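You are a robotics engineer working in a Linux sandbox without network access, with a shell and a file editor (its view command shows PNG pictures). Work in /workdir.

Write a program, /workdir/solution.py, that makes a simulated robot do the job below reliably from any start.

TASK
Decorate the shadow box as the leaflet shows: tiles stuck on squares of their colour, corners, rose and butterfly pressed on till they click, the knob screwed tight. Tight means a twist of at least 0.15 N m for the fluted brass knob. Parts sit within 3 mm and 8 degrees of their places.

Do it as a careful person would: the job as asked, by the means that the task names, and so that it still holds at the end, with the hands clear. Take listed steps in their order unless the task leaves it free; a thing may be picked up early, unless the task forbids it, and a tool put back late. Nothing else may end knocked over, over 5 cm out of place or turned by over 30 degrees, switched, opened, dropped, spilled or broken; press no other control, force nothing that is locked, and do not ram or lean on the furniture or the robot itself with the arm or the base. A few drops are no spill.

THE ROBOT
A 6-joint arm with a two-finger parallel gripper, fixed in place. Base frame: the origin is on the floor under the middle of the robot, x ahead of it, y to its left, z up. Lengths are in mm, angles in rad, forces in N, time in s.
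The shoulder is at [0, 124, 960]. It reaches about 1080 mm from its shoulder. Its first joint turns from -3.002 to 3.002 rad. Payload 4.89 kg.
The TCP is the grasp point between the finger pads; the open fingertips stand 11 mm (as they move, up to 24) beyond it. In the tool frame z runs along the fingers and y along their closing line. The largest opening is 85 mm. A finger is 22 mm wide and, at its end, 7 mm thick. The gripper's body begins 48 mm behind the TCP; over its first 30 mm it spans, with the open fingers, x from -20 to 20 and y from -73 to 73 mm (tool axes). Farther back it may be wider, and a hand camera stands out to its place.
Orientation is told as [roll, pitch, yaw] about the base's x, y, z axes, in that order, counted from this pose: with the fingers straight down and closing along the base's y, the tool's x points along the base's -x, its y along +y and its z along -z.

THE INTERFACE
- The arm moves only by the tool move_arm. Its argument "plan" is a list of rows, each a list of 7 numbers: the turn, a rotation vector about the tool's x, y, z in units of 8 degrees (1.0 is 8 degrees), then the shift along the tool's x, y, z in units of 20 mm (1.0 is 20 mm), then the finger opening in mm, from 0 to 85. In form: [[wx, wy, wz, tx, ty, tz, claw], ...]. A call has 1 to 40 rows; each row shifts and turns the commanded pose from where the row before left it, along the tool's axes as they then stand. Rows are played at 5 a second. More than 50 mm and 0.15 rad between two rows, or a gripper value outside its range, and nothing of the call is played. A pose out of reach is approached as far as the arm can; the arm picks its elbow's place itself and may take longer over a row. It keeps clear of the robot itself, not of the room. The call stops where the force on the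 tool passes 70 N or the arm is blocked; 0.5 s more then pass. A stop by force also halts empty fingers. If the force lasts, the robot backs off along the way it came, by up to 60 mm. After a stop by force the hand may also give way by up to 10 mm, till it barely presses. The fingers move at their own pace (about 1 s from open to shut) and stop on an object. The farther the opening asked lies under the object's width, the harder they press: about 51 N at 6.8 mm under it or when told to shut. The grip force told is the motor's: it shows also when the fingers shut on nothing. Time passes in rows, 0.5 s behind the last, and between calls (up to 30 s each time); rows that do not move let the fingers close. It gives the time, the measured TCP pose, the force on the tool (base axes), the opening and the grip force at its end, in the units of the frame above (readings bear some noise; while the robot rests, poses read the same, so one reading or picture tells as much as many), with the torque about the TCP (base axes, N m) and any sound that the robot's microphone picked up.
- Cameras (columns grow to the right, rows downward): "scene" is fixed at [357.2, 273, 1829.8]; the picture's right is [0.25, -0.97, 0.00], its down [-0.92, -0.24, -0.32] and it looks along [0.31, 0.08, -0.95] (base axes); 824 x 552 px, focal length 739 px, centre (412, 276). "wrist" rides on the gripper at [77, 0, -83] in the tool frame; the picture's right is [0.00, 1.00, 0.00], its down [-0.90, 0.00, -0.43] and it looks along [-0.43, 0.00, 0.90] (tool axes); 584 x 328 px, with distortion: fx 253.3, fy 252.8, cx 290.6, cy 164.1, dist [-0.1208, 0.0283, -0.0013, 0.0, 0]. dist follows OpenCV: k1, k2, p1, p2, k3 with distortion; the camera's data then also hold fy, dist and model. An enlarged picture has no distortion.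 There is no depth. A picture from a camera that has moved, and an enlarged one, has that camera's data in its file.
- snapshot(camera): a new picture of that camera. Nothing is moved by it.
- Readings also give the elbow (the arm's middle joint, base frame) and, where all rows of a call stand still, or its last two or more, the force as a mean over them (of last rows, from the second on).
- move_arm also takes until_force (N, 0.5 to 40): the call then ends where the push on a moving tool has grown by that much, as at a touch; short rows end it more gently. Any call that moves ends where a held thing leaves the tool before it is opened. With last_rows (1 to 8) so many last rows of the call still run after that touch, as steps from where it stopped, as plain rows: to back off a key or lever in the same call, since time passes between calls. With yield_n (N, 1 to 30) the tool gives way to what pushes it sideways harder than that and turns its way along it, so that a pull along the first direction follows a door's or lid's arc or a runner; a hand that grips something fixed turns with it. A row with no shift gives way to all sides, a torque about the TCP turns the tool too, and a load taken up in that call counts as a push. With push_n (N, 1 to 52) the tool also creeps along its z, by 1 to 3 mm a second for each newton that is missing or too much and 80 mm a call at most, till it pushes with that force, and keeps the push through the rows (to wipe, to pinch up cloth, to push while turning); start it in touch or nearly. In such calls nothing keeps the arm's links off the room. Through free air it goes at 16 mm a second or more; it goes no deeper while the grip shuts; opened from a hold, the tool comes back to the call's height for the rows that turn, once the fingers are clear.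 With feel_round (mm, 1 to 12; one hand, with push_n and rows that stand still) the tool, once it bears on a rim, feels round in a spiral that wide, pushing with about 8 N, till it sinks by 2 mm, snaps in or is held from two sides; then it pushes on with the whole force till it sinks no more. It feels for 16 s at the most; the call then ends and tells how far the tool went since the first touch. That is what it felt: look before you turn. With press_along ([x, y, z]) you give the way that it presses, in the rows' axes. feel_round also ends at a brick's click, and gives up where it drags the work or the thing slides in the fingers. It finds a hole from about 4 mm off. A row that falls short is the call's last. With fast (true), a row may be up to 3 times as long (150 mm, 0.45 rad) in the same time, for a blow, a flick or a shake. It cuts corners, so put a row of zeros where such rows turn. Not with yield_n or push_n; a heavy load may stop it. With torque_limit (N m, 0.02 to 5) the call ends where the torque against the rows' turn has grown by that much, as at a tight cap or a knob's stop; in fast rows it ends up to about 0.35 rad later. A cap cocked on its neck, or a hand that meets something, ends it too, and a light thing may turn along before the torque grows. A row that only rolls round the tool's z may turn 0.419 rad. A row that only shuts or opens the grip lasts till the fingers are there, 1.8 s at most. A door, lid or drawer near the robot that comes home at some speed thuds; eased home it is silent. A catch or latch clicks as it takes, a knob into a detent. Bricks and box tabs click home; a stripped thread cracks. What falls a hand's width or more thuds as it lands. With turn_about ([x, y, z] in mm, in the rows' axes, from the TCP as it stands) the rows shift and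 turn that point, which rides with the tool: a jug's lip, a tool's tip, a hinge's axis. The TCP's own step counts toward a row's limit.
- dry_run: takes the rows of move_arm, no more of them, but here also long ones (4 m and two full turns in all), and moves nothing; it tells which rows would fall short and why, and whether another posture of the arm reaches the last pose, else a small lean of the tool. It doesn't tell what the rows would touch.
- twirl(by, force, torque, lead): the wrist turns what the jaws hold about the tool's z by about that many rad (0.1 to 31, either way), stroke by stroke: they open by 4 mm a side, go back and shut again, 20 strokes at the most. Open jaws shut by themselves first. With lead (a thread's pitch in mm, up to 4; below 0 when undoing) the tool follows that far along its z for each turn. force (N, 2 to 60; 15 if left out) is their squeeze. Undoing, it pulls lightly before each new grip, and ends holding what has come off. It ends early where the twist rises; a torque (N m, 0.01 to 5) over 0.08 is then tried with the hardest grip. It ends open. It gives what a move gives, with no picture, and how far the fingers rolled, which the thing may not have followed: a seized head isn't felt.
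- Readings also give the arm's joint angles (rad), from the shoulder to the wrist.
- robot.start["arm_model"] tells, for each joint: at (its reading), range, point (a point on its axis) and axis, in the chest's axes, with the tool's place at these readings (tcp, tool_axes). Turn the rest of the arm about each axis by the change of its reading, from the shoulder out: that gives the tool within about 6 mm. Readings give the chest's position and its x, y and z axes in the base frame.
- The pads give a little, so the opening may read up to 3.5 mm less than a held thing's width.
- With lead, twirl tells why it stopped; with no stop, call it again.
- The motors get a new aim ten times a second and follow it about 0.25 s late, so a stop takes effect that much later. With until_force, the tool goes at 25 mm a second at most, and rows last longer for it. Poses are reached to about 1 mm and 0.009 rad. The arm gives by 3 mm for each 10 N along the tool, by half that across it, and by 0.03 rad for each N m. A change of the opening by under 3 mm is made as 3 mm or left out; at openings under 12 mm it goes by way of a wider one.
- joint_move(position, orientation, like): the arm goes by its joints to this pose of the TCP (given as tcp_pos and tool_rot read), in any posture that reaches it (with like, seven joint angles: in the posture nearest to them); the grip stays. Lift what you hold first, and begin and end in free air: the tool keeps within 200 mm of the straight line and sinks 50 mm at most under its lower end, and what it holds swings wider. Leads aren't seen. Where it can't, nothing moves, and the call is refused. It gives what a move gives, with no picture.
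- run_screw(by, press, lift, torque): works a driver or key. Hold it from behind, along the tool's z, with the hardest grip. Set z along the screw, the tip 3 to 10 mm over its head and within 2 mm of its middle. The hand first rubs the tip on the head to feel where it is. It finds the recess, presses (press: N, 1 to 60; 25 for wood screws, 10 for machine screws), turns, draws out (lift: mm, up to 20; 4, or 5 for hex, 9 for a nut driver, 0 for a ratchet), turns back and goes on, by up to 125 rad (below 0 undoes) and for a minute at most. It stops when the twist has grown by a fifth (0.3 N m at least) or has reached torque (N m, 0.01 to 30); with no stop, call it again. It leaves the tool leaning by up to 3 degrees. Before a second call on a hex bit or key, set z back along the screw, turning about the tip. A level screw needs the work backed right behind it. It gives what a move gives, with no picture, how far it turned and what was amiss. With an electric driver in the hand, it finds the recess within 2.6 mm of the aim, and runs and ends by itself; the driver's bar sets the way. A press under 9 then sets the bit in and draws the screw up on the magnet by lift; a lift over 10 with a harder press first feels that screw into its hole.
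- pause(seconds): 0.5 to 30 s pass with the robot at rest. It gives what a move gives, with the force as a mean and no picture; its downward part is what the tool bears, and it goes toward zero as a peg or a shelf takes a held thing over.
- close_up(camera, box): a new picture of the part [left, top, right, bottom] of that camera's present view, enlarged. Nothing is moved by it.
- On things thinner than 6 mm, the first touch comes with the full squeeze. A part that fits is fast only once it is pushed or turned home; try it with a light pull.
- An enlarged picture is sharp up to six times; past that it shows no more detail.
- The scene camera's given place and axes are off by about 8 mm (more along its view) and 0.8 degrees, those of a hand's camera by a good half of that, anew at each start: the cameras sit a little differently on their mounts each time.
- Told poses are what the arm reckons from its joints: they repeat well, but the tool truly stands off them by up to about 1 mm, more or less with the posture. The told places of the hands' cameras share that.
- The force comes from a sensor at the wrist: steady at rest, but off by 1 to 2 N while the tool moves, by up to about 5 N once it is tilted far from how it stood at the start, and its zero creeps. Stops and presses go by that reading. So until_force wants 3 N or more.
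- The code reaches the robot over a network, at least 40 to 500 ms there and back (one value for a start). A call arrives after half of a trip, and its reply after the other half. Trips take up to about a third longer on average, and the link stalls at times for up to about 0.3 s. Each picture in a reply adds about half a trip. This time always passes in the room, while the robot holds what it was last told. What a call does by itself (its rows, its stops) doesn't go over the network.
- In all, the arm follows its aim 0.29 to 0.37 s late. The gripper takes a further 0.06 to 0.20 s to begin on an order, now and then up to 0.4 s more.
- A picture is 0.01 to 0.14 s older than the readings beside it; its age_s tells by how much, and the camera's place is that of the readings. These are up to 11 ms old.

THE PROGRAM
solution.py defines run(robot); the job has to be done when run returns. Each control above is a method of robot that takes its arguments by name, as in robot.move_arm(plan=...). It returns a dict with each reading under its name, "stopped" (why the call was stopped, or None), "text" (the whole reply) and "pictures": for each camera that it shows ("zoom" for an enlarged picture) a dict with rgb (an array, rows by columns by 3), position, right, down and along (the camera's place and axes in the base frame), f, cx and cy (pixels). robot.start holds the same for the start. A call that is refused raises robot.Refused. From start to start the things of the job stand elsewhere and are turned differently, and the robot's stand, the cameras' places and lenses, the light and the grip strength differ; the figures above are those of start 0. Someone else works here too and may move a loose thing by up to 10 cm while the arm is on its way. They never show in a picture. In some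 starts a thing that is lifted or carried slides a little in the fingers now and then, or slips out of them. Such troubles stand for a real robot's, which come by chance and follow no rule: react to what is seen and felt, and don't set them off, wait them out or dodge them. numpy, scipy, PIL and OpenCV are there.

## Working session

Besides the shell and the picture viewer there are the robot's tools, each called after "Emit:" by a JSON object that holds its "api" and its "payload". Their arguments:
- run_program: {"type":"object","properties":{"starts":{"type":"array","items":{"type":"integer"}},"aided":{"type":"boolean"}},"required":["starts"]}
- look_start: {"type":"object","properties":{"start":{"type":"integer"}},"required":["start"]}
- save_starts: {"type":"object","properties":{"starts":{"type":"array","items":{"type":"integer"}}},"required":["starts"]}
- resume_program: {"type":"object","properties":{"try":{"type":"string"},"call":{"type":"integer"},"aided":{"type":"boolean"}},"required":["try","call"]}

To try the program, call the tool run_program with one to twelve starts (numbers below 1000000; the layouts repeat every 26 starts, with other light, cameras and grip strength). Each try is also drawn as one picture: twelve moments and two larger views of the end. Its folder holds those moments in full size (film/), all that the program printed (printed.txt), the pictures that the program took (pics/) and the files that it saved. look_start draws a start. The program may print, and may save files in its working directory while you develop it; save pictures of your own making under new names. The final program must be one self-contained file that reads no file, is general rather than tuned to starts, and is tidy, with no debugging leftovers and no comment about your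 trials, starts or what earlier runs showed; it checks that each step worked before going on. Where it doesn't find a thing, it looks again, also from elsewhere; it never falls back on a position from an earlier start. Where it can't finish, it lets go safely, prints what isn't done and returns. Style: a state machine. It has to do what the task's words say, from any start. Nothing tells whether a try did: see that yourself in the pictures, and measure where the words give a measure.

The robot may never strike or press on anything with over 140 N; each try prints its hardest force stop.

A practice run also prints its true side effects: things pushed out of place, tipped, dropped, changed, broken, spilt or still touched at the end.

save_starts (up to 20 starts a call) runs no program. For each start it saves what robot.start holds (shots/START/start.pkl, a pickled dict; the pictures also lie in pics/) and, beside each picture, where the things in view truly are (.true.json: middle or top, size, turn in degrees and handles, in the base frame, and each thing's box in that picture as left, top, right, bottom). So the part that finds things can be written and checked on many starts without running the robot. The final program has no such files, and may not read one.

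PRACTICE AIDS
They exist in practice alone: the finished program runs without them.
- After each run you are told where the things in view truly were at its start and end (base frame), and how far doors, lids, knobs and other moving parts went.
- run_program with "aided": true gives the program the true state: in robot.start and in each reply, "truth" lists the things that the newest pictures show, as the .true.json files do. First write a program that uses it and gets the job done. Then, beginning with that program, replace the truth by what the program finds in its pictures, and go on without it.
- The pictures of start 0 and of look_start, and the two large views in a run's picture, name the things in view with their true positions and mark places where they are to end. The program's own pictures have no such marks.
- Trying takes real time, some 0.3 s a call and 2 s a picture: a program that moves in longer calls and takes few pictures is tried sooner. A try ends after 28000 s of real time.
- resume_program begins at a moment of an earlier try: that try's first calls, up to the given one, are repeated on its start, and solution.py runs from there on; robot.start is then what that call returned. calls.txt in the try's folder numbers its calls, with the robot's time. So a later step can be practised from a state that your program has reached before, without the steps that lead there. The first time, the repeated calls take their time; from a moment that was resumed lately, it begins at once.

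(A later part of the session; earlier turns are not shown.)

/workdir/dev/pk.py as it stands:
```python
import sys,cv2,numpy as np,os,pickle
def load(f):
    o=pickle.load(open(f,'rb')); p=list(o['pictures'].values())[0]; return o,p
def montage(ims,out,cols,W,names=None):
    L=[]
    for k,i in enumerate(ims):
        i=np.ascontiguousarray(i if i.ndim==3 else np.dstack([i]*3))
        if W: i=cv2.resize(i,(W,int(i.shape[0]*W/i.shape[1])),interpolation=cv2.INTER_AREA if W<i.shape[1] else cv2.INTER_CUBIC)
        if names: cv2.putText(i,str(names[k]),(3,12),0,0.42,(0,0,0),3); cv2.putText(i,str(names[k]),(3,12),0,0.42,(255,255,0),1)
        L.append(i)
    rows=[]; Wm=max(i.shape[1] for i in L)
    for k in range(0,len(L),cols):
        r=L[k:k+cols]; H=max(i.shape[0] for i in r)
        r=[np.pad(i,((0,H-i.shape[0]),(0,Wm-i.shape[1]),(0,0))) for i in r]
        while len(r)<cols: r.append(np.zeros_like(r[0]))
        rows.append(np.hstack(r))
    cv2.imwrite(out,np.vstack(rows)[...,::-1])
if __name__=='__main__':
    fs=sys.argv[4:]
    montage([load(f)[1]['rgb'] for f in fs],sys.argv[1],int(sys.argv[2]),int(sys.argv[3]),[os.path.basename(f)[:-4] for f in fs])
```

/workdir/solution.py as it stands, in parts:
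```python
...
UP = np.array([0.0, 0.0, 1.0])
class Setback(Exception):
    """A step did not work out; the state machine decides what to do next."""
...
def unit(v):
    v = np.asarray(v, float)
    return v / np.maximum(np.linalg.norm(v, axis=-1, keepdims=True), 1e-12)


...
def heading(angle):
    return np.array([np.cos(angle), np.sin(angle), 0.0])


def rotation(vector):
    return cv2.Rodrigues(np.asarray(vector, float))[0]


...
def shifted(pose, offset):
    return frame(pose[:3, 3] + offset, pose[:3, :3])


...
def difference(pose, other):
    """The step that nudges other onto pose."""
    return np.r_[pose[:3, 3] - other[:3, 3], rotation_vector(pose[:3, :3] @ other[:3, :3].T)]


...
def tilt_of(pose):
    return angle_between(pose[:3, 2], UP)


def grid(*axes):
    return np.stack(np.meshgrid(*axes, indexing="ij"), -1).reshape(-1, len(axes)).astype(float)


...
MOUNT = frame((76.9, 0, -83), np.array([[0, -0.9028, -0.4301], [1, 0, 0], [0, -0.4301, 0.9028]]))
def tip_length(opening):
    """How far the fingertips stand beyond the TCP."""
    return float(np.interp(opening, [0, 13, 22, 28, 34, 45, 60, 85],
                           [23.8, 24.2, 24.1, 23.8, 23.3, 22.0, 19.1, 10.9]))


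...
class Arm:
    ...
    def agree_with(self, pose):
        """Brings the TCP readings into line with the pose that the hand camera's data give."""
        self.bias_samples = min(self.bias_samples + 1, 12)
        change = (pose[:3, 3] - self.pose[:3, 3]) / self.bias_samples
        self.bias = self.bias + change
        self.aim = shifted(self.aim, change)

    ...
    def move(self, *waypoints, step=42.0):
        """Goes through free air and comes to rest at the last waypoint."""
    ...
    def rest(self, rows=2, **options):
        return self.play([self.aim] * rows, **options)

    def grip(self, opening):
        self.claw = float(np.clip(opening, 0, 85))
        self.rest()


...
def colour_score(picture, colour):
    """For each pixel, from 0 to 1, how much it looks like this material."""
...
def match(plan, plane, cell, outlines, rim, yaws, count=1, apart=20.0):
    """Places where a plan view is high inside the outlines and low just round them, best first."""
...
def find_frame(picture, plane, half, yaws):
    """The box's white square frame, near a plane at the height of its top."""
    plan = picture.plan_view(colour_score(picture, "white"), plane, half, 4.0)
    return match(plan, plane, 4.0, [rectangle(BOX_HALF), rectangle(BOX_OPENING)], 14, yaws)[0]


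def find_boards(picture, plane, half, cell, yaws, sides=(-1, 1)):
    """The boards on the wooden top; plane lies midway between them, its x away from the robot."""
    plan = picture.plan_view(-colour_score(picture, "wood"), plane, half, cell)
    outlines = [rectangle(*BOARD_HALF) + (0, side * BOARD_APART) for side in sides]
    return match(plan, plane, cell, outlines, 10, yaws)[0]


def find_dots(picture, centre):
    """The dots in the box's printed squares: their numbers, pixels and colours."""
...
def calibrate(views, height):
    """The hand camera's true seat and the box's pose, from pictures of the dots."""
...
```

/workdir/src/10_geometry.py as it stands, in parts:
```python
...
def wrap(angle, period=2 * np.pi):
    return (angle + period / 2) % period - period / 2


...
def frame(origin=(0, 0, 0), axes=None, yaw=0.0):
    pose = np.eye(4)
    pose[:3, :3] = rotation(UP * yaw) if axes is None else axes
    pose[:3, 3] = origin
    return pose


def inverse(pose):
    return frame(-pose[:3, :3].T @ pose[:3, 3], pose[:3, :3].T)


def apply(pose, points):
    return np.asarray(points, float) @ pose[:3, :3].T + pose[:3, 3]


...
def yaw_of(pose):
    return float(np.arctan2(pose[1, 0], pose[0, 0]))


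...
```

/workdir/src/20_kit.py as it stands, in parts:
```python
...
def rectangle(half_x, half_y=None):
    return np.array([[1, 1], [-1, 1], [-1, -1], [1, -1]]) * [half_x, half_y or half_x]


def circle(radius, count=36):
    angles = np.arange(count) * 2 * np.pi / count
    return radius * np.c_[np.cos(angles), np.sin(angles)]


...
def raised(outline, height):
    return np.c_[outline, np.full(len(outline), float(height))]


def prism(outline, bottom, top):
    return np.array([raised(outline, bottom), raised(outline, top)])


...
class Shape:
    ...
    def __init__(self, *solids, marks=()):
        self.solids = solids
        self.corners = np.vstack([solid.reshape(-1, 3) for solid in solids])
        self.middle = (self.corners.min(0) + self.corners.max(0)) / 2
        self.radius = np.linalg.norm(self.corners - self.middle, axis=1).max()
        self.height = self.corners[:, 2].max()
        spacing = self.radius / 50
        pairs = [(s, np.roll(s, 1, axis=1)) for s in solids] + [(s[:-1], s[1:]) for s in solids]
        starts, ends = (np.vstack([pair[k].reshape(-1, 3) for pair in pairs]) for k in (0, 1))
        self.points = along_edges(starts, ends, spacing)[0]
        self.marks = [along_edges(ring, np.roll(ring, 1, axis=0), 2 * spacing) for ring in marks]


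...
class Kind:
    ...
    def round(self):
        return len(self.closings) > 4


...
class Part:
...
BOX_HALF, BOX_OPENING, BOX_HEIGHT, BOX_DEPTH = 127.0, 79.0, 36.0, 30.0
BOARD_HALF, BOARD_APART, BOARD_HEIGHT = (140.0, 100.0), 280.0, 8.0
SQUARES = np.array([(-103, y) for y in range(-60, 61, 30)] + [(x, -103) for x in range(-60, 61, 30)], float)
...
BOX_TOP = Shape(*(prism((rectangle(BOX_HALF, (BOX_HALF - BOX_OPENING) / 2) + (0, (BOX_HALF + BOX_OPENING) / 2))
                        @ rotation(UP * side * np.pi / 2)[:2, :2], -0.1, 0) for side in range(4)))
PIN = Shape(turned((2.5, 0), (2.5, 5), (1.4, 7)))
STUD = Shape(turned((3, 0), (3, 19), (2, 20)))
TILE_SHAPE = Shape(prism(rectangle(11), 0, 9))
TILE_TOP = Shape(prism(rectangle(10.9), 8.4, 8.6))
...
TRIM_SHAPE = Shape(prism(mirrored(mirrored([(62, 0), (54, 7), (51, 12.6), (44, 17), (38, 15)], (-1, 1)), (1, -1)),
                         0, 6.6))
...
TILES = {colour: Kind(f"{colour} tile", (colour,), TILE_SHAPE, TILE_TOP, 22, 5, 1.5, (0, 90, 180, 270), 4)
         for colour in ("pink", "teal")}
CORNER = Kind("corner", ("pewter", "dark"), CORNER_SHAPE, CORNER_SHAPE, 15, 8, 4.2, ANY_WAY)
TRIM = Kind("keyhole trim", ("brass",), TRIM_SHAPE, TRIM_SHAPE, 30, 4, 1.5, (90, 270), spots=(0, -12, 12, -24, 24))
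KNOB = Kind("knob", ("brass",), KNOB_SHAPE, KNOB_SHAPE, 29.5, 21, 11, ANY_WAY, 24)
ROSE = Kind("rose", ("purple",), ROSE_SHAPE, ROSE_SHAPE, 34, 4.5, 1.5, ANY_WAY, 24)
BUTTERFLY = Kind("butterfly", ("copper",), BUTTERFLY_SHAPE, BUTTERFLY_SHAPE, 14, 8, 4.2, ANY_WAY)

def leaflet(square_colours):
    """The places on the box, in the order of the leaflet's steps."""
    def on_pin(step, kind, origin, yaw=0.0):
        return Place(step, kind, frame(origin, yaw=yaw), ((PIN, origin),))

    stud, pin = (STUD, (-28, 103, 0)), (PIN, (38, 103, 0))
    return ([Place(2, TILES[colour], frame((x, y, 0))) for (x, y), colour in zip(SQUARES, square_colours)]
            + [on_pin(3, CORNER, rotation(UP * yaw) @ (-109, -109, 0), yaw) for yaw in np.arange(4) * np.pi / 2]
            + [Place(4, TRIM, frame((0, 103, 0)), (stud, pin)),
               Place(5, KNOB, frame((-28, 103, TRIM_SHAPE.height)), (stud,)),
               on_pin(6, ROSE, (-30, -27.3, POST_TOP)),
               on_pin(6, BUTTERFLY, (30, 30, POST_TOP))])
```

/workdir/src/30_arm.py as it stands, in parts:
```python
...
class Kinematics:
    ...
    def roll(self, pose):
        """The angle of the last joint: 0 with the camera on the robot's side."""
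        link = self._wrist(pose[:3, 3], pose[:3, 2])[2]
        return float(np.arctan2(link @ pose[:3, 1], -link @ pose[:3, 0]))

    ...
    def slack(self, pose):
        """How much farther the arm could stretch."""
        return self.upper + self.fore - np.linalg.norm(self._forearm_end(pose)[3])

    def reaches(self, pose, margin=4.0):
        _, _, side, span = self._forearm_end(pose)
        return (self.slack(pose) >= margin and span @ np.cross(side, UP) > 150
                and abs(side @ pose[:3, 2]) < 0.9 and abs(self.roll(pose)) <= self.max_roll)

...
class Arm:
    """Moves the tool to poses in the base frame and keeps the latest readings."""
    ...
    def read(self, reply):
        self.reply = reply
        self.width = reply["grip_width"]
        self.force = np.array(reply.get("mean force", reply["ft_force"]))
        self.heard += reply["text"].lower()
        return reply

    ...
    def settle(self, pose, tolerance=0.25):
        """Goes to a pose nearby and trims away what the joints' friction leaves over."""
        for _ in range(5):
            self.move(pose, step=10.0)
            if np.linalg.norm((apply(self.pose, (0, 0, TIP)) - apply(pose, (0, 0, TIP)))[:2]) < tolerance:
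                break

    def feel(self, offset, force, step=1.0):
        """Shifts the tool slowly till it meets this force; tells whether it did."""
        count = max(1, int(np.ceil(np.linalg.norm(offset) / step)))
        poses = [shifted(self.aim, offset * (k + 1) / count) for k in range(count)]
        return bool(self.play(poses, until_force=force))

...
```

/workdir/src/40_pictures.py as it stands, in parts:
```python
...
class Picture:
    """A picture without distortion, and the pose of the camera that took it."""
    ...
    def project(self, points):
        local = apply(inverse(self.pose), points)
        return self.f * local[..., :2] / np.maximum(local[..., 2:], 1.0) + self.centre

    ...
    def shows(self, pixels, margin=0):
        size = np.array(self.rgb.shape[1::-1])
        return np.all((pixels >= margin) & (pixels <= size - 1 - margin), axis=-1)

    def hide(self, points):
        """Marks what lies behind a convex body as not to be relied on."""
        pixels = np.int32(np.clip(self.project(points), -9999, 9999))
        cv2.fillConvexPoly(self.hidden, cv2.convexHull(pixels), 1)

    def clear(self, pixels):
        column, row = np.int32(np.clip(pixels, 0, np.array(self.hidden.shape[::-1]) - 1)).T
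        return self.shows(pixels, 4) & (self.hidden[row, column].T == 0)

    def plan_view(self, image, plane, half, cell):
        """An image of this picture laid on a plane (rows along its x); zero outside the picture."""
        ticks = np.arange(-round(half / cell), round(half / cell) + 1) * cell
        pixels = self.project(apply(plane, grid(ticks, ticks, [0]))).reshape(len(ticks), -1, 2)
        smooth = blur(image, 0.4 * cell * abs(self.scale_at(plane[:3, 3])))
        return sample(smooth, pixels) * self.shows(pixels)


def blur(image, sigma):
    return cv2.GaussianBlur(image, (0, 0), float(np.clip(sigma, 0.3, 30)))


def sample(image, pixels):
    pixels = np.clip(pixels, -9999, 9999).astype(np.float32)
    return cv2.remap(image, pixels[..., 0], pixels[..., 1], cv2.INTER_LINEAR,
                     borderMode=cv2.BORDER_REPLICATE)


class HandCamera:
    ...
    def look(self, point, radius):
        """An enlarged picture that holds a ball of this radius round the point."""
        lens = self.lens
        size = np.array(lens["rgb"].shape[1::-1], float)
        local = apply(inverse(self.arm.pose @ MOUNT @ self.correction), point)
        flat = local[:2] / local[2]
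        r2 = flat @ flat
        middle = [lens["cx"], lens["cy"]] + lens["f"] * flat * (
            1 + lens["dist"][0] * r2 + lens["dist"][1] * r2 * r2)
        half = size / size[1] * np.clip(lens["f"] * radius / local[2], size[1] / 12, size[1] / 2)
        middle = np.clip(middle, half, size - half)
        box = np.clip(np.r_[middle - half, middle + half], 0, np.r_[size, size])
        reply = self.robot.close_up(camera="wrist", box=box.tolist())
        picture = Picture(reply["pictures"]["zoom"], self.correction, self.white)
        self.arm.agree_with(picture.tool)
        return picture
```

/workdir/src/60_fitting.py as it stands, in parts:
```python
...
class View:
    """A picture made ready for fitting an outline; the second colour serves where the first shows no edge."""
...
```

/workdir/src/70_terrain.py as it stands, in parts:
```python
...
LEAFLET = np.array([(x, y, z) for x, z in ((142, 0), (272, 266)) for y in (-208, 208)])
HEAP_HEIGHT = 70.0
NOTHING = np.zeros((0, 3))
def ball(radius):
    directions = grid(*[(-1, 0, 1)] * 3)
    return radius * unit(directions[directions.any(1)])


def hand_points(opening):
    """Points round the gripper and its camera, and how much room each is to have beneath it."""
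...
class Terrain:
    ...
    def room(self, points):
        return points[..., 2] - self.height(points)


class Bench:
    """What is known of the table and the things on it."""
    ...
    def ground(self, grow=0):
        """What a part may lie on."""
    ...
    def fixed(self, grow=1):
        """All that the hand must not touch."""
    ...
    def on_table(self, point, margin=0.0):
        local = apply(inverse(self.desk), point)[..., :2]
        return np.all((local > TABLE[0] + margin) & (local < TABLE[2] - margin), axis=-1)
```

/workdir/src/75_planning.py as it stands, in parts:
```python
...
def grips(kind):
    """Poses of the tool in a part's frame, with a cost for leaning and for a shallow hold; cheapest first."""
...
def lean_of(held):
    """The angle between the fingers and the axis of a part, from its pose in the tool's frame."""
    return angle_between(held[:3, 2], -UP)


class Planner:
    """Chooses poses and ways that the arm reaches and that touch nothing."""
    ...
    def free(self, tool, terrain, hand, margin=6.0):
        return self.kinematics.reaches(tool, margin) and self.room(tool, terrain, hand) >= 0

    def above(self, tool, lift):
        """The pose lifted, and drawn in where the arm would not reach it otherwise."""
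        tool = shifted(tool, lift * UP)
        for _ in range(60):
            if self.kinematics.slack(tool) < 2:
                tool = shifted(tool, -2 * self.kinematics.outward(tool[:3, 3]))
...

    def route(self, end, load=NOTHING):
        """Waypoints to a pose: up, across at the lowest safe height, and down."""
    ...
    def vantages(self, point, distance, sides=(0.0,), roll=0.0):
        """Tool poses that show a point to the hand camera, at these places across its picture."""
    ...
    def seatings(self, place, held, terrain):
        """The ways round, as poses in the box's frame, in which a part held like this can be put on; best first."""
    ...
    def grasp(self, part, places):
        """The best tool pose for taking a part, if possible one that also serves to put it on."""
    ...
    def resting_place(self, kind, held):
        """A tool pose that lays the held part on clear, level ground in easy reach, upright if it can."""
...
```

```bash
cd /workdir && cat > dev/t5.py <<'E'
exec(open('/workdir/dev/lib.py').read())
DD=pickle.load(open('tmp/desks.pkl','rb'))
class R: pass
for s in (2,3,6,10,12,15,20,23,24,25):
    r=R(); r.start=pickle.load(open(f'shots/{s}/start.pkl','rb')); arm=Arm(r); K=arm.kinematics
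    th={}
    for f in glob.glob(f'shots/{s}/pics/*.true.json'):
        st=json.load(open(f))
        for t in (st if isinstance(st,list) else st['things']): th[t['name']]=t
    b=th['gessoed shadow box']; t=th['brass keyhole trim']
    Dk=DD[s].copy(); Dk[2,3]=730
    be=Bench(Dk,frame(b['centre'][:2]+[766],yaw=np.radians(b['yaw']))); be.places=leaflet(['teal','pink']*5); pl=Planner(arm,be); fx=be.fixed()
    P=frame(t['centre'][:2]+[738],yaw=np.radians(t['yaw'])); H=hand_points(39)
    print(s,'trim',apply(inverse(Dk),P[:3,3])[:2].round(),'yaw %.0f'%np.degrees(wrap(yaw_of(P)-yaw_of(Dk),np.pi)),'tilt',t['tilt'],t['foot_top_z'],'base',apply(inverse(Dk),K.base)[:2].round(),end=' ')
    ok=[(pl.room(P@g,fx,H),c,g) for c,g in grips(TRIM) if K.reaches(P@g,6)]
    if not ok: print('unreachable; best slack %.0f'%max(K.slack(P@g) for c,g in grips(TRIM))); continue
    rm,c,g=max(ok,key=lambda o:o[0]-o[1]*0.01); q=fx.room(apply(P@g,H[0]))-H[1]; k=q.argmin()
    print('n',len(ok),'room %.0f lean %.0f roll %.1f'%(rm,np.degrees(lean_of(inverse(g))),K.roll(P@g)),H[0][k].round(),apply(inverse(Dk)@P@g,H[0][k]).round(),round(q[k]))
E
python dev/t5.py
```

```text
2 trim [205. 327.] yaw -38 tilt 6 [729.0, 749.0] base [-514. -313.] unreachable; best slack -21
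3 trim [164. 310.] yaw -15 tilt 7 [730.0, 752.0] base [-589. -363.] unreachable; best slack 0
6 trim [165. 332.] yaw -34 tilt 7 [729.0, 751.0] base [-628. -349.] unreachable; best slack -87
10 trim [185. 323.] yaw -9 tilt 4 [730.0, 746.0] base [-522. -412.] unreachable; best slack -4
12 trim [183. 373.] yaw -38 tilt 0 [730.0, 738.0] base [-522. -387.] unreachable; best slack -107
15 trim [127. 298.] yaw -32 tilt 0 [738.0, 746.0] base [-523. -439.] unreachable; best slack -43
20 trim [158. 320.] yaw -64 tilt 10 [729.0, 752.0] base [-530. -398.] unreachable; best slack -16
23 trim [127. 274.] yaw 86 tilt 0 [738.0, 746.0] base [-650. -357.] n 244 room -47 lean 35 roll 2.1 [-40.  72. -80.] [193. 184.  80.] -47
24 trim [172. 333.] yaw 85 tilt 0 [730.0, 738.0] base [-530. -450.] n 66 room -135 lean 40 roll -0.8 [ 40. -72. -80.] [233. 211.  73.] -135
25 trim [171. 273.] yaw 31 tilt 7 [729.0, 752.0] base [-515. -464.] n 180 room -8 lean 40 roll 0.1 [-16. -48. -13.] [170. 217.  58.] -8
```

```bash
cd /workdir && python - <<'E'
s=open('src/20_kit.py').read()
s=s.replace('''        spacing = self.radius / 50
''','''        self.widest = max(solids[0][::-1], key=lambda ring: cv2.contourArea(np.float32(ring[:, :2])))
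        spacing = self.radius / 50
''')
s=s.replace('''

def leaflet(''','''KINDS = (TRIM, ROSE, BUTTERFLY, KNOB, *TILES.values(), CORNER)


def leaflet(''')
open('src/20_kit.py','w').write(s)
s=open('src/40_pictures.py').read()
s=s.replace("(rows along its x); zero outside the picture.","(rows along its x); zero where it is hidden.")
s=s.replace("return sample(smooth, pixels) * self.shows(pixels)","return sample(smooth, pixels) * self.clear(pixels)")
s=s.replace('''        self.arm.agree_with(picture.tool)
''','''        self.arm.agree_with(picture.tool)
        inner, tip = self.arm.width / 2 - 0.7, tip_length(self.arm.width) + 1
        pad = grid([-12, 12], [inner, inner + 10], [tip, tip - 40])
        back = grid([-12, 12], [inner + 16], [tip - 20])
        link = grid([-18, 18], [inner + 5, inner + 30], [tip - 36, -50])
        for body, side in product((np.vstack([pad, back]), link), (-1, 1)):
            picture.hide(apply(picture.tool, body * [1, side, 1]))
''')
open('src/40_pictures.py','w').write(s)
E
cat > src/65_poses.py <<'E'
def sliding(pose, shift, turn):
    """The freedom to slide in a pose's own xy plane and to turn about its z."""
    x, y, z = pose[:3, :3].T
    return np.array([np.r_[x * shift, 0, 0, 0], np.r_[y * shift, 0, 0, 0], np.r_[0, 0, 0, z * turn]])


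def search(picture, kind, ground, half, cell, count, colour=0):
    """Likely poses, with their scores, of parts that lie level about a point on the ground."""
    ring = kind.face.widest
    plane = frame(ground + ring[0, 2] * UP)
    plan = picture.plan_view(colour_score(picture, kind.colours[colour]), plane, half, cell)
    yaws = np.arange(0, 2 * np.pi / kind.symmetry, 4 / kind.shape.radius)
    found = match(plan, plane, cell, [ring[:, :2]], 5, yaws, count, apart=1.3 * kind.shape.radius)
    return [(score, shifted(pose, -ring[0, 2] * UP)) for score, pose in found]


def crossing(eyes, points):
    """The point nearest to all the lines from each eye through its point."""
    across = [np.eye(3) - np.outer(ray, ray) for ray in unit(np.array(points) - eyes)]
    return np.linalg.solve(sum(across), sum(a @ eye for a, eye in zip(across, eyes)))


def keyhole_forward(views, pose):
    """The trim's outline is the same from both ends: this turns its x toward the keyhole."""
    def hollowness(picture, x):
        inner, outer = (sample(picture.rgb[..., 0] - picture.rgb[..., 2], picture.project(
            apply(pose, raised(circle(radius) + (x, 0), TRIM_SHAPE.height)))[None]) for radius in (1.8, 5.2))
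        return 1 - np.median(inner) / max(np.median(outer), 1)

    vote = sum(hollowness(view.picture, 38) - hollowness(view.picture, -38) for view in views)
    return pose if vote > 0 else pose @ frame(yaw=np.pi)


def resting_pose(kind, views, guess, ground):
    """How a part lies, from two views of it: level on the ground if that fits, else propped up or fallen."""
    spot = (0, 0, kind.face.widest[0, 2])
    hits = []
    for view in views:
        found = search(view.picture, kind, guess[:3, 3], kind.shape.radius + 35, kind.shape.radius / 30, 3)
        hits.append(max(found, key=lambda hit: hit[0] - np.linalg.norm(hit[1][:3, 3] - guess[:3, 3]) / 80))
    middle = crossing([view.picture.pose[:3, 3] for view in views], [apply(pose, spot) for _, pose in hits])
    axes = max(hits, key=lambda hit: hit[0])[1][:3, :3]
    pose = frame(middle - spot, axes)
    pose, agreement = fit(kind.face, views, pose, np.diag([8, 8, 6, 0, 0, 0.3])[[0, 1, 2, 5]])
    borne = abs(ground.height(apply(pose, kind.shape.widest * [0.6, 0.6, 0])) - pose[2, 3]).min() < 2.5
    if borne and agreement > 0.92:
        return pose, agreement
    options = [(agreement + (0.05 if borne else -0.05), pose, agreement)]
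    tilts = [0.35 * heading(way) for way in np.arange(5) * 2 * np.pi / 5]
    if kind is KNOB:
        spot = (0, 0, 18)
        tilts += [np.pi / 2 * heading(way) for way in np.arange(12) * np.pi / 6]
    for tilt in tilts:
        pose = frame(middle, rotation(tilt) @ axes) @ frame(np.negative(spot))
        pose, agreement = fit(kind.face, views, pose, np.diag([8, 8, 6, 0.3, 0.3, 0.3]))
        options.append((agreement, pose, agreement))
    return max(options, key=lambda option: option[0])[1:]


E
cat > src/80_eyes.py <<'E'
# ---------------------------------------------------------------- looking

AGREES = 0.62


class Eyes:
    """Takes the hand camera to things and measures them."""

    # Roll, lean outward and sideways, and place across the picture of each view of the dots.
    DOT_VIEWS = ((0, 0, 0, 0.35), (0, 0.4, 0, -0.3), (-1.5, 0, 0.3, 0), (0, -0.3, 0, 0), (1.5, 0, -0.3, 0),
                 (2.7, 0.2, 0, 0))

    def __init__(self, robot, arm, bench, planner):
        self.robot = robot
        self.arm = arm
        self.bench = bench
        self.planner = planner
        self.camera = HandCamera(robot, arm)

    def look_from(self, tool, point, radius):
        self.arm.move(*self.planner.route(tool))
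        return self.camera.look(point, radius)

    def find_box(self):
        """Finds the box and the boards roughly, with the fixed camera."""
        scene = Picture(self.robot.snapshot(camera="scene")["pictures"]["scene"])
        base = self.arm.kinematics.base
        plane = frame((base[0] + 450, base[1], USUAL_TABLE_HEIGHT + BOX_HEIGHT))
        score, box = find_frame(scene, plane, 900, np.radians(np.arange(0, 90, 5)))
        if score < 0.4:
            raise Setback("the box is not in sight")
        away = box[:3, 3] - base
        plane = frame(box[:3, 3] - (BOX_HEIGHT - BOARD_HEIGHT) * UP, yaw=np.arctan2(away[1], away[0]))
        boards = find_boards(scene, plane, 560, 4.0, np.radians(np.arange(-80, 80, 2)))[1]
        self.bench.box, self.bench.desk = box, shifted(boards, -BOARD_HEIGHT * UP)

    def study_box(self):
        """Measures the box and the hand camera's seat, and reads the colours of the squares."""
        kinematics, camera, centre = self.arm.kinematics, self.camera, self.bench.box[:3, 3]
        camera.correction, camera.white = np.eye(4), np.ones(3)
        terrain, hand = self.bench.fixed(), (hand_points(self.arm.claw)[0], 30.0)
        outward, views = kinematics.outward(centre), []
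        for roll, lean, sideways, side in self.DOT_VIEWS:
            for more in np.arange(0, 0.6, 0.05):
                along = unit(np.tan(lean + more) * outward + np.tan(sideways) * np.cross(UP, outward) - UP)
                tool = kinematics.pose(centre + 200 * UP, along, roll)
                tool = shifted(tool, centre - apply(tool @ MOUNT, 295 * unit((side, -0.2, 1))))
                if self.planner.free(tool, terrain, hand):
                    picture = self.look_from(tool, centre, 145)
                    views.append((picture, find_dots(picture, centre)))
                    break
        views = [view for view in views if view[1]]
        colours = {number: colour for _, dots in views for number, _, colour in dots}
        if len(views) < 4 or len(colours) < len(SQUARES):
            raise Setback("the box's squares do not show")
        correction, box, error = calibrate(views, centre[2])
        if error > 0.8:
            raise Setback("the views of the box disagree")
        blank = apply(box, grid([-118, -90, 90, 118], [-90, 90], [0]))
        white = np.median([sample(blur(p.rgb, 2), p.project(blank)[None])[0] for p, _ in views], axis=(0, 1))
        tints = np.vstack([sample(blur(p.rgb, 2), p.project(blank)[None])[0] for p, _ in views])
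        camera.correction, camera.white = correction, np.median(tints / (tints[:, 1:2] + 1e-3), axis=0)
        self.bench.box = box
        self.bench.desk[2, 3] = box[2, 3] - BOX_HEIGHT
        return [colours[number] for number in range(len(SQUARES))]

    def square_on(self, point):
        """The roll at which the picture's long side lies along the table."""
        return -float(np.arcsin(self.arm.kinematics.outward(point) @ -self.bench.desk[:3, 1]))

    def study_boards(self):
        """Measures where the two boards lie, and with them the table."""
        desk, middles = self.bench.desk, []
        for side in (1, -1):
            plane = desk @ frame((0, side * BOARD_APART, BOARD_HEIGHT))
            tool, = self.planner.vantages(plane[:3, 3], 460, roll=self.square_on(plane[:3, 3]))
            picture = self.look_from(tool, plane[:3, 3], 200)
            score, board = find_boards(picture, plane, 240, 1.5, np.radians(np.arange(-8, 8.1, 0.5)), sides=(0,))
            middles.append(board[:3, 3])
        across = middles[0] - middles[1]
        if abs(np.linalg.norm(across) - 2 * BOARD_APART) > 15:
            raise Setback("the boards do not show")
        self.bench.desk = frame(np.mean(middles, 0) - BOARD_HEIGHT * UP, yaw=np.arctan2(-across[0], across[1]))

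    def survey(self, point, turn=0.0):
        """Looks over the table round a point and renews what is known of the loose things there."""
        bench = self.bench
        point = np.r_[point[:2], bench.desk[2, 3] + BOARD_HEIGHT / 2]
        tool, = self.planner.vantages(point + BOX_HEIGHT * UP, 380, roll=self.square_on(point) + turn)
        picture = self.look_from(tool, point, 150)
        picture.hide(apply(bench.desk, (LEAFLET[:, None] + ball(6)).reshape(-1, 3)))
        for place in bench.places:
            if place.done:
                picture.hide(apply(bench.box @ place.seat, (place.kind.shape.corners[:, None] + ball(3)).reshape(-1, 3)))

        def in_view(pose, kind):
            return picture.clear(picture.project(apply(pose, kind.face.widest))).mean() > 0.85

        def over_box(pose):
            return abs(apply(inverse(bench.box), pose[:3, 3])[:2]).max() < BOX_HALF

        found = []
        for kind in KINDS:
            for score, pose in search(picture, kind, bench.box[:3, 3], 190, 1.5, 2, colour=-1):
                if score > 0.55 and over_box(pose) and in_view(pose, kind):
                    found.append(Part(kind, pose, min(score, 1) - 0.5))
        picture.hide(apply(bench.box, prism(rectangle(BOX_HALF + 2), -BOX_HEIGHT, 0).reshape(-1, 3)))
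        self.note_heaps(picture, point)
        for kind in KINDS:
            for score, pose in search(picture, kind, point, 330, 1.5, 7):
                if score > 0.42 and bench.on_table(pose[:3, 3], 8) and in_view(pose, kind):
                    found.append(Part(kind, pose, score))
        found += [part for part in bench.loose if not in_view(part.pose, part.kind) and not over_box(part.pose)]
        bench.loose = []
        for part in sorted(found, key=lambda part: -part.score):
            if all(np.linalg.norm((apply(other.pose, other.kind.shape.points * 0.6) - part.pose[:3, 3])[:, :2],
                                  axis=1).min() > 12 for other in bench.loose):
                bench.loose.append(part)

    def note_heaps(self, picture, point):
        """A yellow patch far wider than the brass parts is the cloth: no part, and not to be touched."""
        cell, half = 3.0, 330
        plane = frame(point + 15 * UP)
        yellow = np.uint8(picture.plan_view(colour_score(picture, "brass"), plane, half, cell) > 0.4)
        labels = ndimage.label(yellow)[0]
        for label in np.unique(labels[ndimage.distance_transform_edt(yellow) * cell > 24]):
            body = ndimage.binary_opening(labels == label, np.ones((14, 14)))
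            body = ndimage.binary_dilation(body, iterations=8, mask=labels == label)
            if body.any():
                outline = cv2.convexHull(np.int32(np.argwhere(body)))[:, 0] * cell - half
                picture.hide(apply(plane, raised(outline, 0)))
                self.bench.heaps.append(apply(plane, raised(outline, HEAP_HEIGHT - 20)))

    def locate(self, part, turn=0.0):
        """Measures how a loose part lies, from two sides; gives the views."""
        kind = part.kind
        point = apply(part.pose, kind.shape.middle)
        tools = self.planner.vantages(point, 205 + kind.shape.radius, (-0.5, 0.5), turn)
        tools.sort(key=lambda tool: np.linalg.norm(tool[:3, 3] - self.arm.aim[:3, 3]))
        views = [View(self.look_from(tool, point, kind.shape.radius + 20), kind.colours) for tool in tools]
        pose, agreement = resting_pose(kind, views, part.pose, self.bench.ground())
        if agreement < AGREES:
            raise Setback(f"no {kind.name} lies where one seemed to")
        part.pose = keyhole_forward(views, pose) if kind is TRIM else pose
        return views

    def view_of(self, kind, pose, margin=10.0):
        return View(self.camera.look(apply(pose, kind.shape.middle), kind.shape.radius + margin), kind.colours)

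    def confirm(self, kind, pose, reach=2.0):
        """Looks at a part from where the hand is: the pose it has slid to, how far that is, and the agreement."""
        seen, agreement = fit(kind.face, [self.view_of(kind, pose)], pose,
                              sliding(pose, 2, 0.1 if kind.symmetry <= 4 else 1e-4), reach)
        moved = np.linalg.norm(apply(seen, kind.shape.widest) - apply(pose, kind.shape.widest), axis=1).mean()
        return seen, moved, agreement

    def check_box(self, place):
        """The box's pose as it shows from here, made exact at a place by the pins there."""
        box = self.bench.box
        view = View(self.camera.look(apply(box, place.seat[:3, 3]), 400), ("light",))
        seen, agreement = fit(BOX_TOP, [view], box, sliding(box, 3, 0.02), 2.0)
        if agreement < 0.5:
            raise Setback("the box is not where it was")
        misses = []
        for shape, origin in place.pins:
            pin = seen @ frame(origin)
            view = View(self.camera.look(apply(pin, shape.middle), 20), ("dark",))
            found, agreement = fit(shape, [view], pin, sliding(pin, 2, 1e-4), 1.5)
            if agreement > AGREES:
                misses.append(found[:3, 3] - pin[:3, 3])
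        if place.pins and not misses:
            raise Setback(f"the pin for the {place.kind.name} does not show")
        return shifted(seen, np.mean(misses, 0)) if misses else seen


E
sed -i '/white = np.median(\[sample/d' src/80_eyes.py
sed -i 's/^HEAP_HEIGHT = 70.0/HEAP_HEIGHT = 70.0\nUSUAL_TABLE_HEIGHT = 730.0/' src/70_terrain.py
cat > src/90_job.py <<'E'
# ---------------------------------------------------------------- the job

class Job:
    def __init__(self, robot):
        self.robot = robot
        self.arm = Arm(robot)
        self.bench = Bench(np.eye(4), np.eye(4))
        self.planner = Planner(self.arm, self.bench)
        self.eyes = Eyes(robot, self.arm, self.bench, self.planner)
        self.part = self.held = self.place = None

    def prepare(self):
        self.eyes.find_box()
        colours = self.eyes.study_box()
        self.eyes.study_boards()
        self.bench.places = leaflet(colours)

    def open_places(self, kind):
        return [place for place in self.bench.places if place.kind is kind and not place.done]

    def carry(self, tool):
        self.arm.move(*self.planner.route(tool, apply(self.held, self.part.kind.shape.corners)))

    def pick(self):
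        arm, part, kind = self.arm, self.part, self.part.kind
        self.eyes.locate(part)
        tool = self.planner.grasp(part, self.open_places(kind))
        arm.claw = kind.width + 2 * GAP
        arm.move(*self.planner.route(tool @ frame((0, 0, -HOVER))), tool @ frame((0, 0, -22)))
        seen, moved, agreement = self.eyes.confirm(kind, part.pose)
        if agreement < 0.5 or moved > 3:
            raise Setback(f"the {kind.name} has moved")
        tool = seen @ inverse(part.pose) @ tool
        arm.settle(tool @ frame((0, 0, -16)), 0.5)
        arm.feel(16 * tool[:3, 2], 8, step=2.5)
        arm.rest()
        self.held = inverse(arm.pose) @ seen
        self.held[1, 3] = 0
        arm.grip(kind.width - 8)
        if not -4 < arm.width - kind.width < 1.5:
            raise Setback(f"the fingers missed the {kind.name}")
        self.bench.loose.remove(part)
        arm.move(self.planner.above(arm.aim, 35), step=12.0)
        self.inspect()

    def inspect(self):
        kind = self.part.kind
        seen, moved, agreement = self.eyes.confirm(kind, self.arm.pose @ self.held)
        if agreement > 0.5:
            self.held = inverse(self.arm.pose) @ seen

    def aim(self):
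        arm, kind, fixed = self.arm, self.part.kind, self.bench.fixed()
        options = [(cost, seat, place) for place in self.open_places(kind)
                   for cost, seat in self.planner.seatings(place, self.held, fixed)]
        if not options or lean_of(self.held) > STRAIGHT:
            return False
        _, seat, self.place = min(options, key=lambda option: option[0])
        tool = self.bench.box @ seat @ inverse(self.held)
        aside = (0, 32, 0) if kind is TRIM else (-18, 0, 0)
        self.carry(self.planner.above(tool @ frame(aside), 55))
        self.seat = self.eyes.check_box(self.place) @ seat
        self.inspect()
        return True

    def lower(self, height):
        tool = self.seat @ inverse(self.held)
        self.arm.move(shifted(tool, 30 * UP), step=15.0)
        self.arm.settle(shifted(tool, height * UP))

    def height(self):
        return (self.arm.pose @ self.held)[2, 3] - self.seat[2, 3]

    def let_go(self):
        arm = self.arm
        arm.grip(self.part.kind.width + 2 * GAP)
        arm.move(arm.aim @ frame((0, 0, -HOVER)), step=12.0)
        self.held = None
        arm.claw = 85.0

    def lay_down(self):
        arm, part = self.arm, self.part
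        tool = self.planner.resting_place(part.kind, self.held)
        self.carry(shifted(tool, 12 * UP))
        arm.feel(-20 * UP, 4, step=1.2)
        part.pose = arm.pose @ self.held
        self.bench.loose.append(part)
        self.let_go()
E
cat > dev/hook.py <<'E'

# ---- development hooks
import pickle,time,traceback
np.set_printoptions(precision=2,suppress=True,linewidth=200)
_L=open('log.txt','w')
def log(*a): print(*a,file=_L,flush=True)
class Spy:
    def __init__(s,r): s._r=r; s.start=r.start; s.Refused=r.Refused; s.n=0; s.truth=r.start.get('truth',[]); s.verbose=False
    def __getattr__(s,name):
        def call(**k):
            o=getattr(s._r,name)(**k); s.n+=1
            if o.get('pictures'): s.truth=o.get('truth',[])
            opt={a:b for a,b in k.items() if a not in('plan','camera','box')}
            extra=[l for l in o['text'].split('\n') if l.split(':')[0] not in ('clock','tcp_pos','tool_rot','ft_force','moment','grip_width','gripper_force','joint angles','elbow','chest position','chest axes','mean force','truth') and 'picture' not in l and l.strip()]
            if name not in('close_up','snapshot') and (opt or o['stopped'] or 'sound' in o['text'].lower() or s.verbose):
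                log(f'   #{s.n} {name}',opt,'z%.1f'%o['tcp_pos'][2],'F',o.get('mean force',o['ft_force']),'M',o['moment'],'w',o['grip_width'],' | '.join(extra)[:300])
            return o
        return call
_FITS=[]
def _pk(p): return dict(told=p.told,pose=p.pose,f=p.f,centre=p.centre,rgb=cv2.imencode('.png',np.uint8(np.clip(p.rgb,0,255)))[1],hidden=np.packbits(p.hidden))
def _wrap(owner,name,after):
    get=(lambda:owner[name]) if isinstance(owner,dict) else (lambda:getattr(owner,name)); f=get()
    def g(*a,**k):
        r=f(*a,**k); after(r,*a,**k); return r
    owner.__setitem__(name,g) if isinstance(owner,dict) else setattr(owner,name,g)
_NAMES={id(v):k for k,v in list(globals().items()) if isinstance(v,Shape)}
def _near(p):
    t=min(SPY.truth,key=lambda t:np.linalg.norm(p-t.get('centre',[0,0,0])),default=None)
    return t if t and np.linalg.norm(p-t.get('centre',[0,0,0]))<25 else None
def _vs(shape,pose):
    p=apply(pose,(TILE_SHAPE if shape is TILE_TOP else shape).middle); t=_near(p)
    return ('| truth d %s yaw %.1f tilt %s'%(p-t['centre'],np.degrees(wrap(yaw_of(pose)-np.radians(t['yaw']),np.pi/2 if shape is TILE_TOP else 2*np.pi)),t['tilt']) if t else ''),t
def _fit(r,shape,views,pose,freedom,*a,**k):
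    if len(views)==1:
        d=difference(r[0],pose); R=views[0].picture.tool[:3,:3]; s,t=_vs(shape,r[0]) if shape not in(PIN,STUD) else ('',None)
        log(f'   fit[{len(_FITS)}] #{SPY.n}',_NAMES[id(shape)],'agree %.2f'%r[1],'d(tool)',d[:3]@R,np.degrees(d[3:]@R).round(1),s)
        _FITS.append(dict(shape=_NAMES[id(shape)],pics=[_pk(v.picture) for v in views],guess=pose,pose=r[0],agree=r[1],truth=t,freedom=freedom,colours=views[0].colours))
def _rest(r,kind,views,guess,ground):
    s,t=_vs(kind.shape,r[0]); log(f'   locate[{len(_FITS)}] #{SPY.n}',kind.name,'agree %.2f'%r[1],r[0][:3,3].round(1),'tilt %.1f'%np.degrees(tilt_of(r[0])),s)
    _FITS.append(dict(shape=_NAMES[id(kind.face)],kind=kind.name,pics=[_pk(v.picture) for v in views],guess=guess,pose=r[0],agree=r[1],truth=t,colours=kind.colours))
_wrap(globals(),'fit',_fit); _wrap(globals(),'resting_pose',_rest)
_wrap(View,'__init__',lambda r,s,p,c:setattr(s,'colours',c))
_wrap(Eyes,'survey',lambda r,s,*a,**k:log(f'   survey #{SPY.n}',' '.join('%s(%.0f,%.0f)%.2f'%(p.kind.name[:4],*apply(inverse(s.bench.desk),p.pose[:3,3])[:2],p.score) for p in s.bench.loose)))
_wrap(globals(),'calibrate',lambda r,v,h:log('   calibrate',len(v),r[0][:3,3],r[1][:3,3],'yaw %.2f rms %.2f'%(np.degrees(yaw_of(r[1])),r[2])))
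_wrap(globals(),'find_boards',lambda r,*a,**k:log('   boards %.2f'%r[0],r[1][:3,3],'%.1f'%np.degrees(yaw_of(r[1]))))
def _save(job):
    b=job.bench
    pickle.dump(dict(fits=_FITS,desk=b.desk,box=b.box,C=job.eyes.camera.correction,white=job.eyes.camera.white,heaps=b.heaps,start={k:v for k,v in job.robot.start.items() if k!='pictures'}),open('data.pkl','wb'))
E
cat > dev/e1.py <<'E'
def run(robot):
    global SPY
    SPY=robot=Spy(robot); job=Job(robot); arm=job.arm
    try:
        job.prepare()
        for p in ((-70,330),(130,330),(130,-300),(-70,-300)): job.eyes.survey(apply(job.bench.desk,(*p,0)))
        for kind in (TILES['pink'],TILES['teal'],CORNER,CORNER,TRIM,ROSE,BUTTERFLY,KNOB):
          try:
            log('==',kind.name,SPY.n)
            job.part=[p for p in job.bench.loose if p.kind is kind][0]
            for k in range(3):
                job.pick(); log('   width',arm.width,'lean %.1f'%np.degrees(lean_of(job.held)))
                if job.aim(): break
                job.lay_down()
            H=lambda s:log('  ',s,'height %.2f'%job.height(),'xy',(arm.pose@job.held-job.seat)[:2,3])
            top={TRIM:23,KNOB:17}.get(kind,10 if job.place.pins else 4)
            job.lower(top); H('over')
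            arm.feel(-(top+3)*UP,4,0.8); H('felt')
            if kind is KNOB:
                arm.rest(4,push_n=8); H('pushed')
                for k in range(3): arm.read(robot.twirl(by=6.28,force=20,torque=0.25,lead=1.0)); H('twirl')
                arm.aim=arm.pose
            elif kind is not TRIM:
                for f in ((8,) if kind is TILES['pink'] else (20,) if kind is TILES['teal'] else (10,20,30,40,50)):
                    arm.rest(6,push_n=f); H('push %d'%f)
            job.let_go(); job.place.done=True
            job.eyes.confirm(kind,job.seat)
          except Setback as e:
            log('SETBACK',e); arm.grip(arm.width+10); arm.move(job.planner.above(arm.aim,60)); arm.claw=85
    except Exception: log(traceback.format_exc()); print('crash')
    _save(job)
E
cat src/*.py dev/hook.py dev/e1.py > solution.py; python -c "
import os; os.chdir('tmp'); exec(open('../solution.py').read())"
```

```text
(no output)
```

Emit:
{"api": "run_program", "payload": {"starts": [1], "aided": true}}

```text
start 1: the program ran to its end; ended at 478 s after 195 calls; force stops 0; side effects: none; picture: runs/010_start1/film.png
truly, at the start (base frame, mm): gessoed shadow box middle [610.0, -34.0, 758.0], turned 98.0 degrees; teal pearl tile middle [558.0, -219.0, 740.0], turned -31.0 degrees; pink pearl tile middle [517.0, -234.0, 743.0], turned 95.0 degrees; teal pearl tile middle [823.0, -292.0, 734.0], turned -175.0 degrees; pink pearl tile middle [745.0, -425.0, 742.0], turned -80.0 degrees; teal pearl tile middle [746.0, -319.0, 743.0], turned -105.0 degrees; pink pearl tile middle [549.0, -296.0, 743.0], turned -85.0 degrees; teal pearl tile middle [668.0, -244.0, 743.0], turned -173.0 degrees; pink pearl tile middle [496.0, -343.0, 740.0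], turned 115.0 degrees; teal pearl tile middle [653.0, -405.0, 743.0], turned 71.0 degrees; pink pearl tile middle [728.0, -376.0, 743.0], turned 142.0 degrees; filigree corner middle [540.0, 290.0, 744.0], turned -90.0 degrees; filigree corner middle [687.0, 254.0, 744.0], turned 72.0 degrees; filigree corner middle [511.0, 367.0, 736.0], turned 113.0 degrees; filigree corner middle [608.0, 251.0, 744.0], turned 128.0 degrees; brass keyhole trim middle [769.0, 245.0, 742.0], turned 81.0 degrees
truly, at the end (base frame, mm): gessoed shadow box middle [610.0, -33.0, 758.0], turned 98.0 degrees; teal pearl tile middle [558.0, -219.0, 740.0], turned -31.0 degrees; pink pearl tile middle [704.0, 40.0, 770.0], turned 94.0 degrees; teal pearl tile middle [823.0, -292.0, 734.0], turned -175.0 degrees; pink pearl tile middle [746.0, -430.0, 740.0], turned -90.0 degrees; teal pearl tile middle [746.0, -319.0, 743.0], turned -105.0 degrees; pink pearl tile middle [549.0, -297.0, 743.0], turned -85.0 degrees; teal pearl tile middle [717.0, -49.0, 771.0], turned -172.0 degrees; pink pearl tile middle [496.0, -343.0, 740.0], turned 115.0 degrees; teal pearl tile middle [653.0, -405.0, 743.0], turned 71.0 degrees; pink pearl tile middle [728.0, -376.0, 743.0], turned 142.0 degrees; brass keyhole trim middle [508.0, -48.0, 770.0], turned 99.0 degrees; fluted brass knob middle [512.0, -76.0, 793.0], turned -99.0 degrees; copper butterfly middle [575.0, -8.0, 762.0], turned 98.0 degrees; tile board middle [642.0, -325.0, 734.0], turned -90.0 degrees; ornament board middle [641.0, 235.0, 734.0], turned -90.0 degrees
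```

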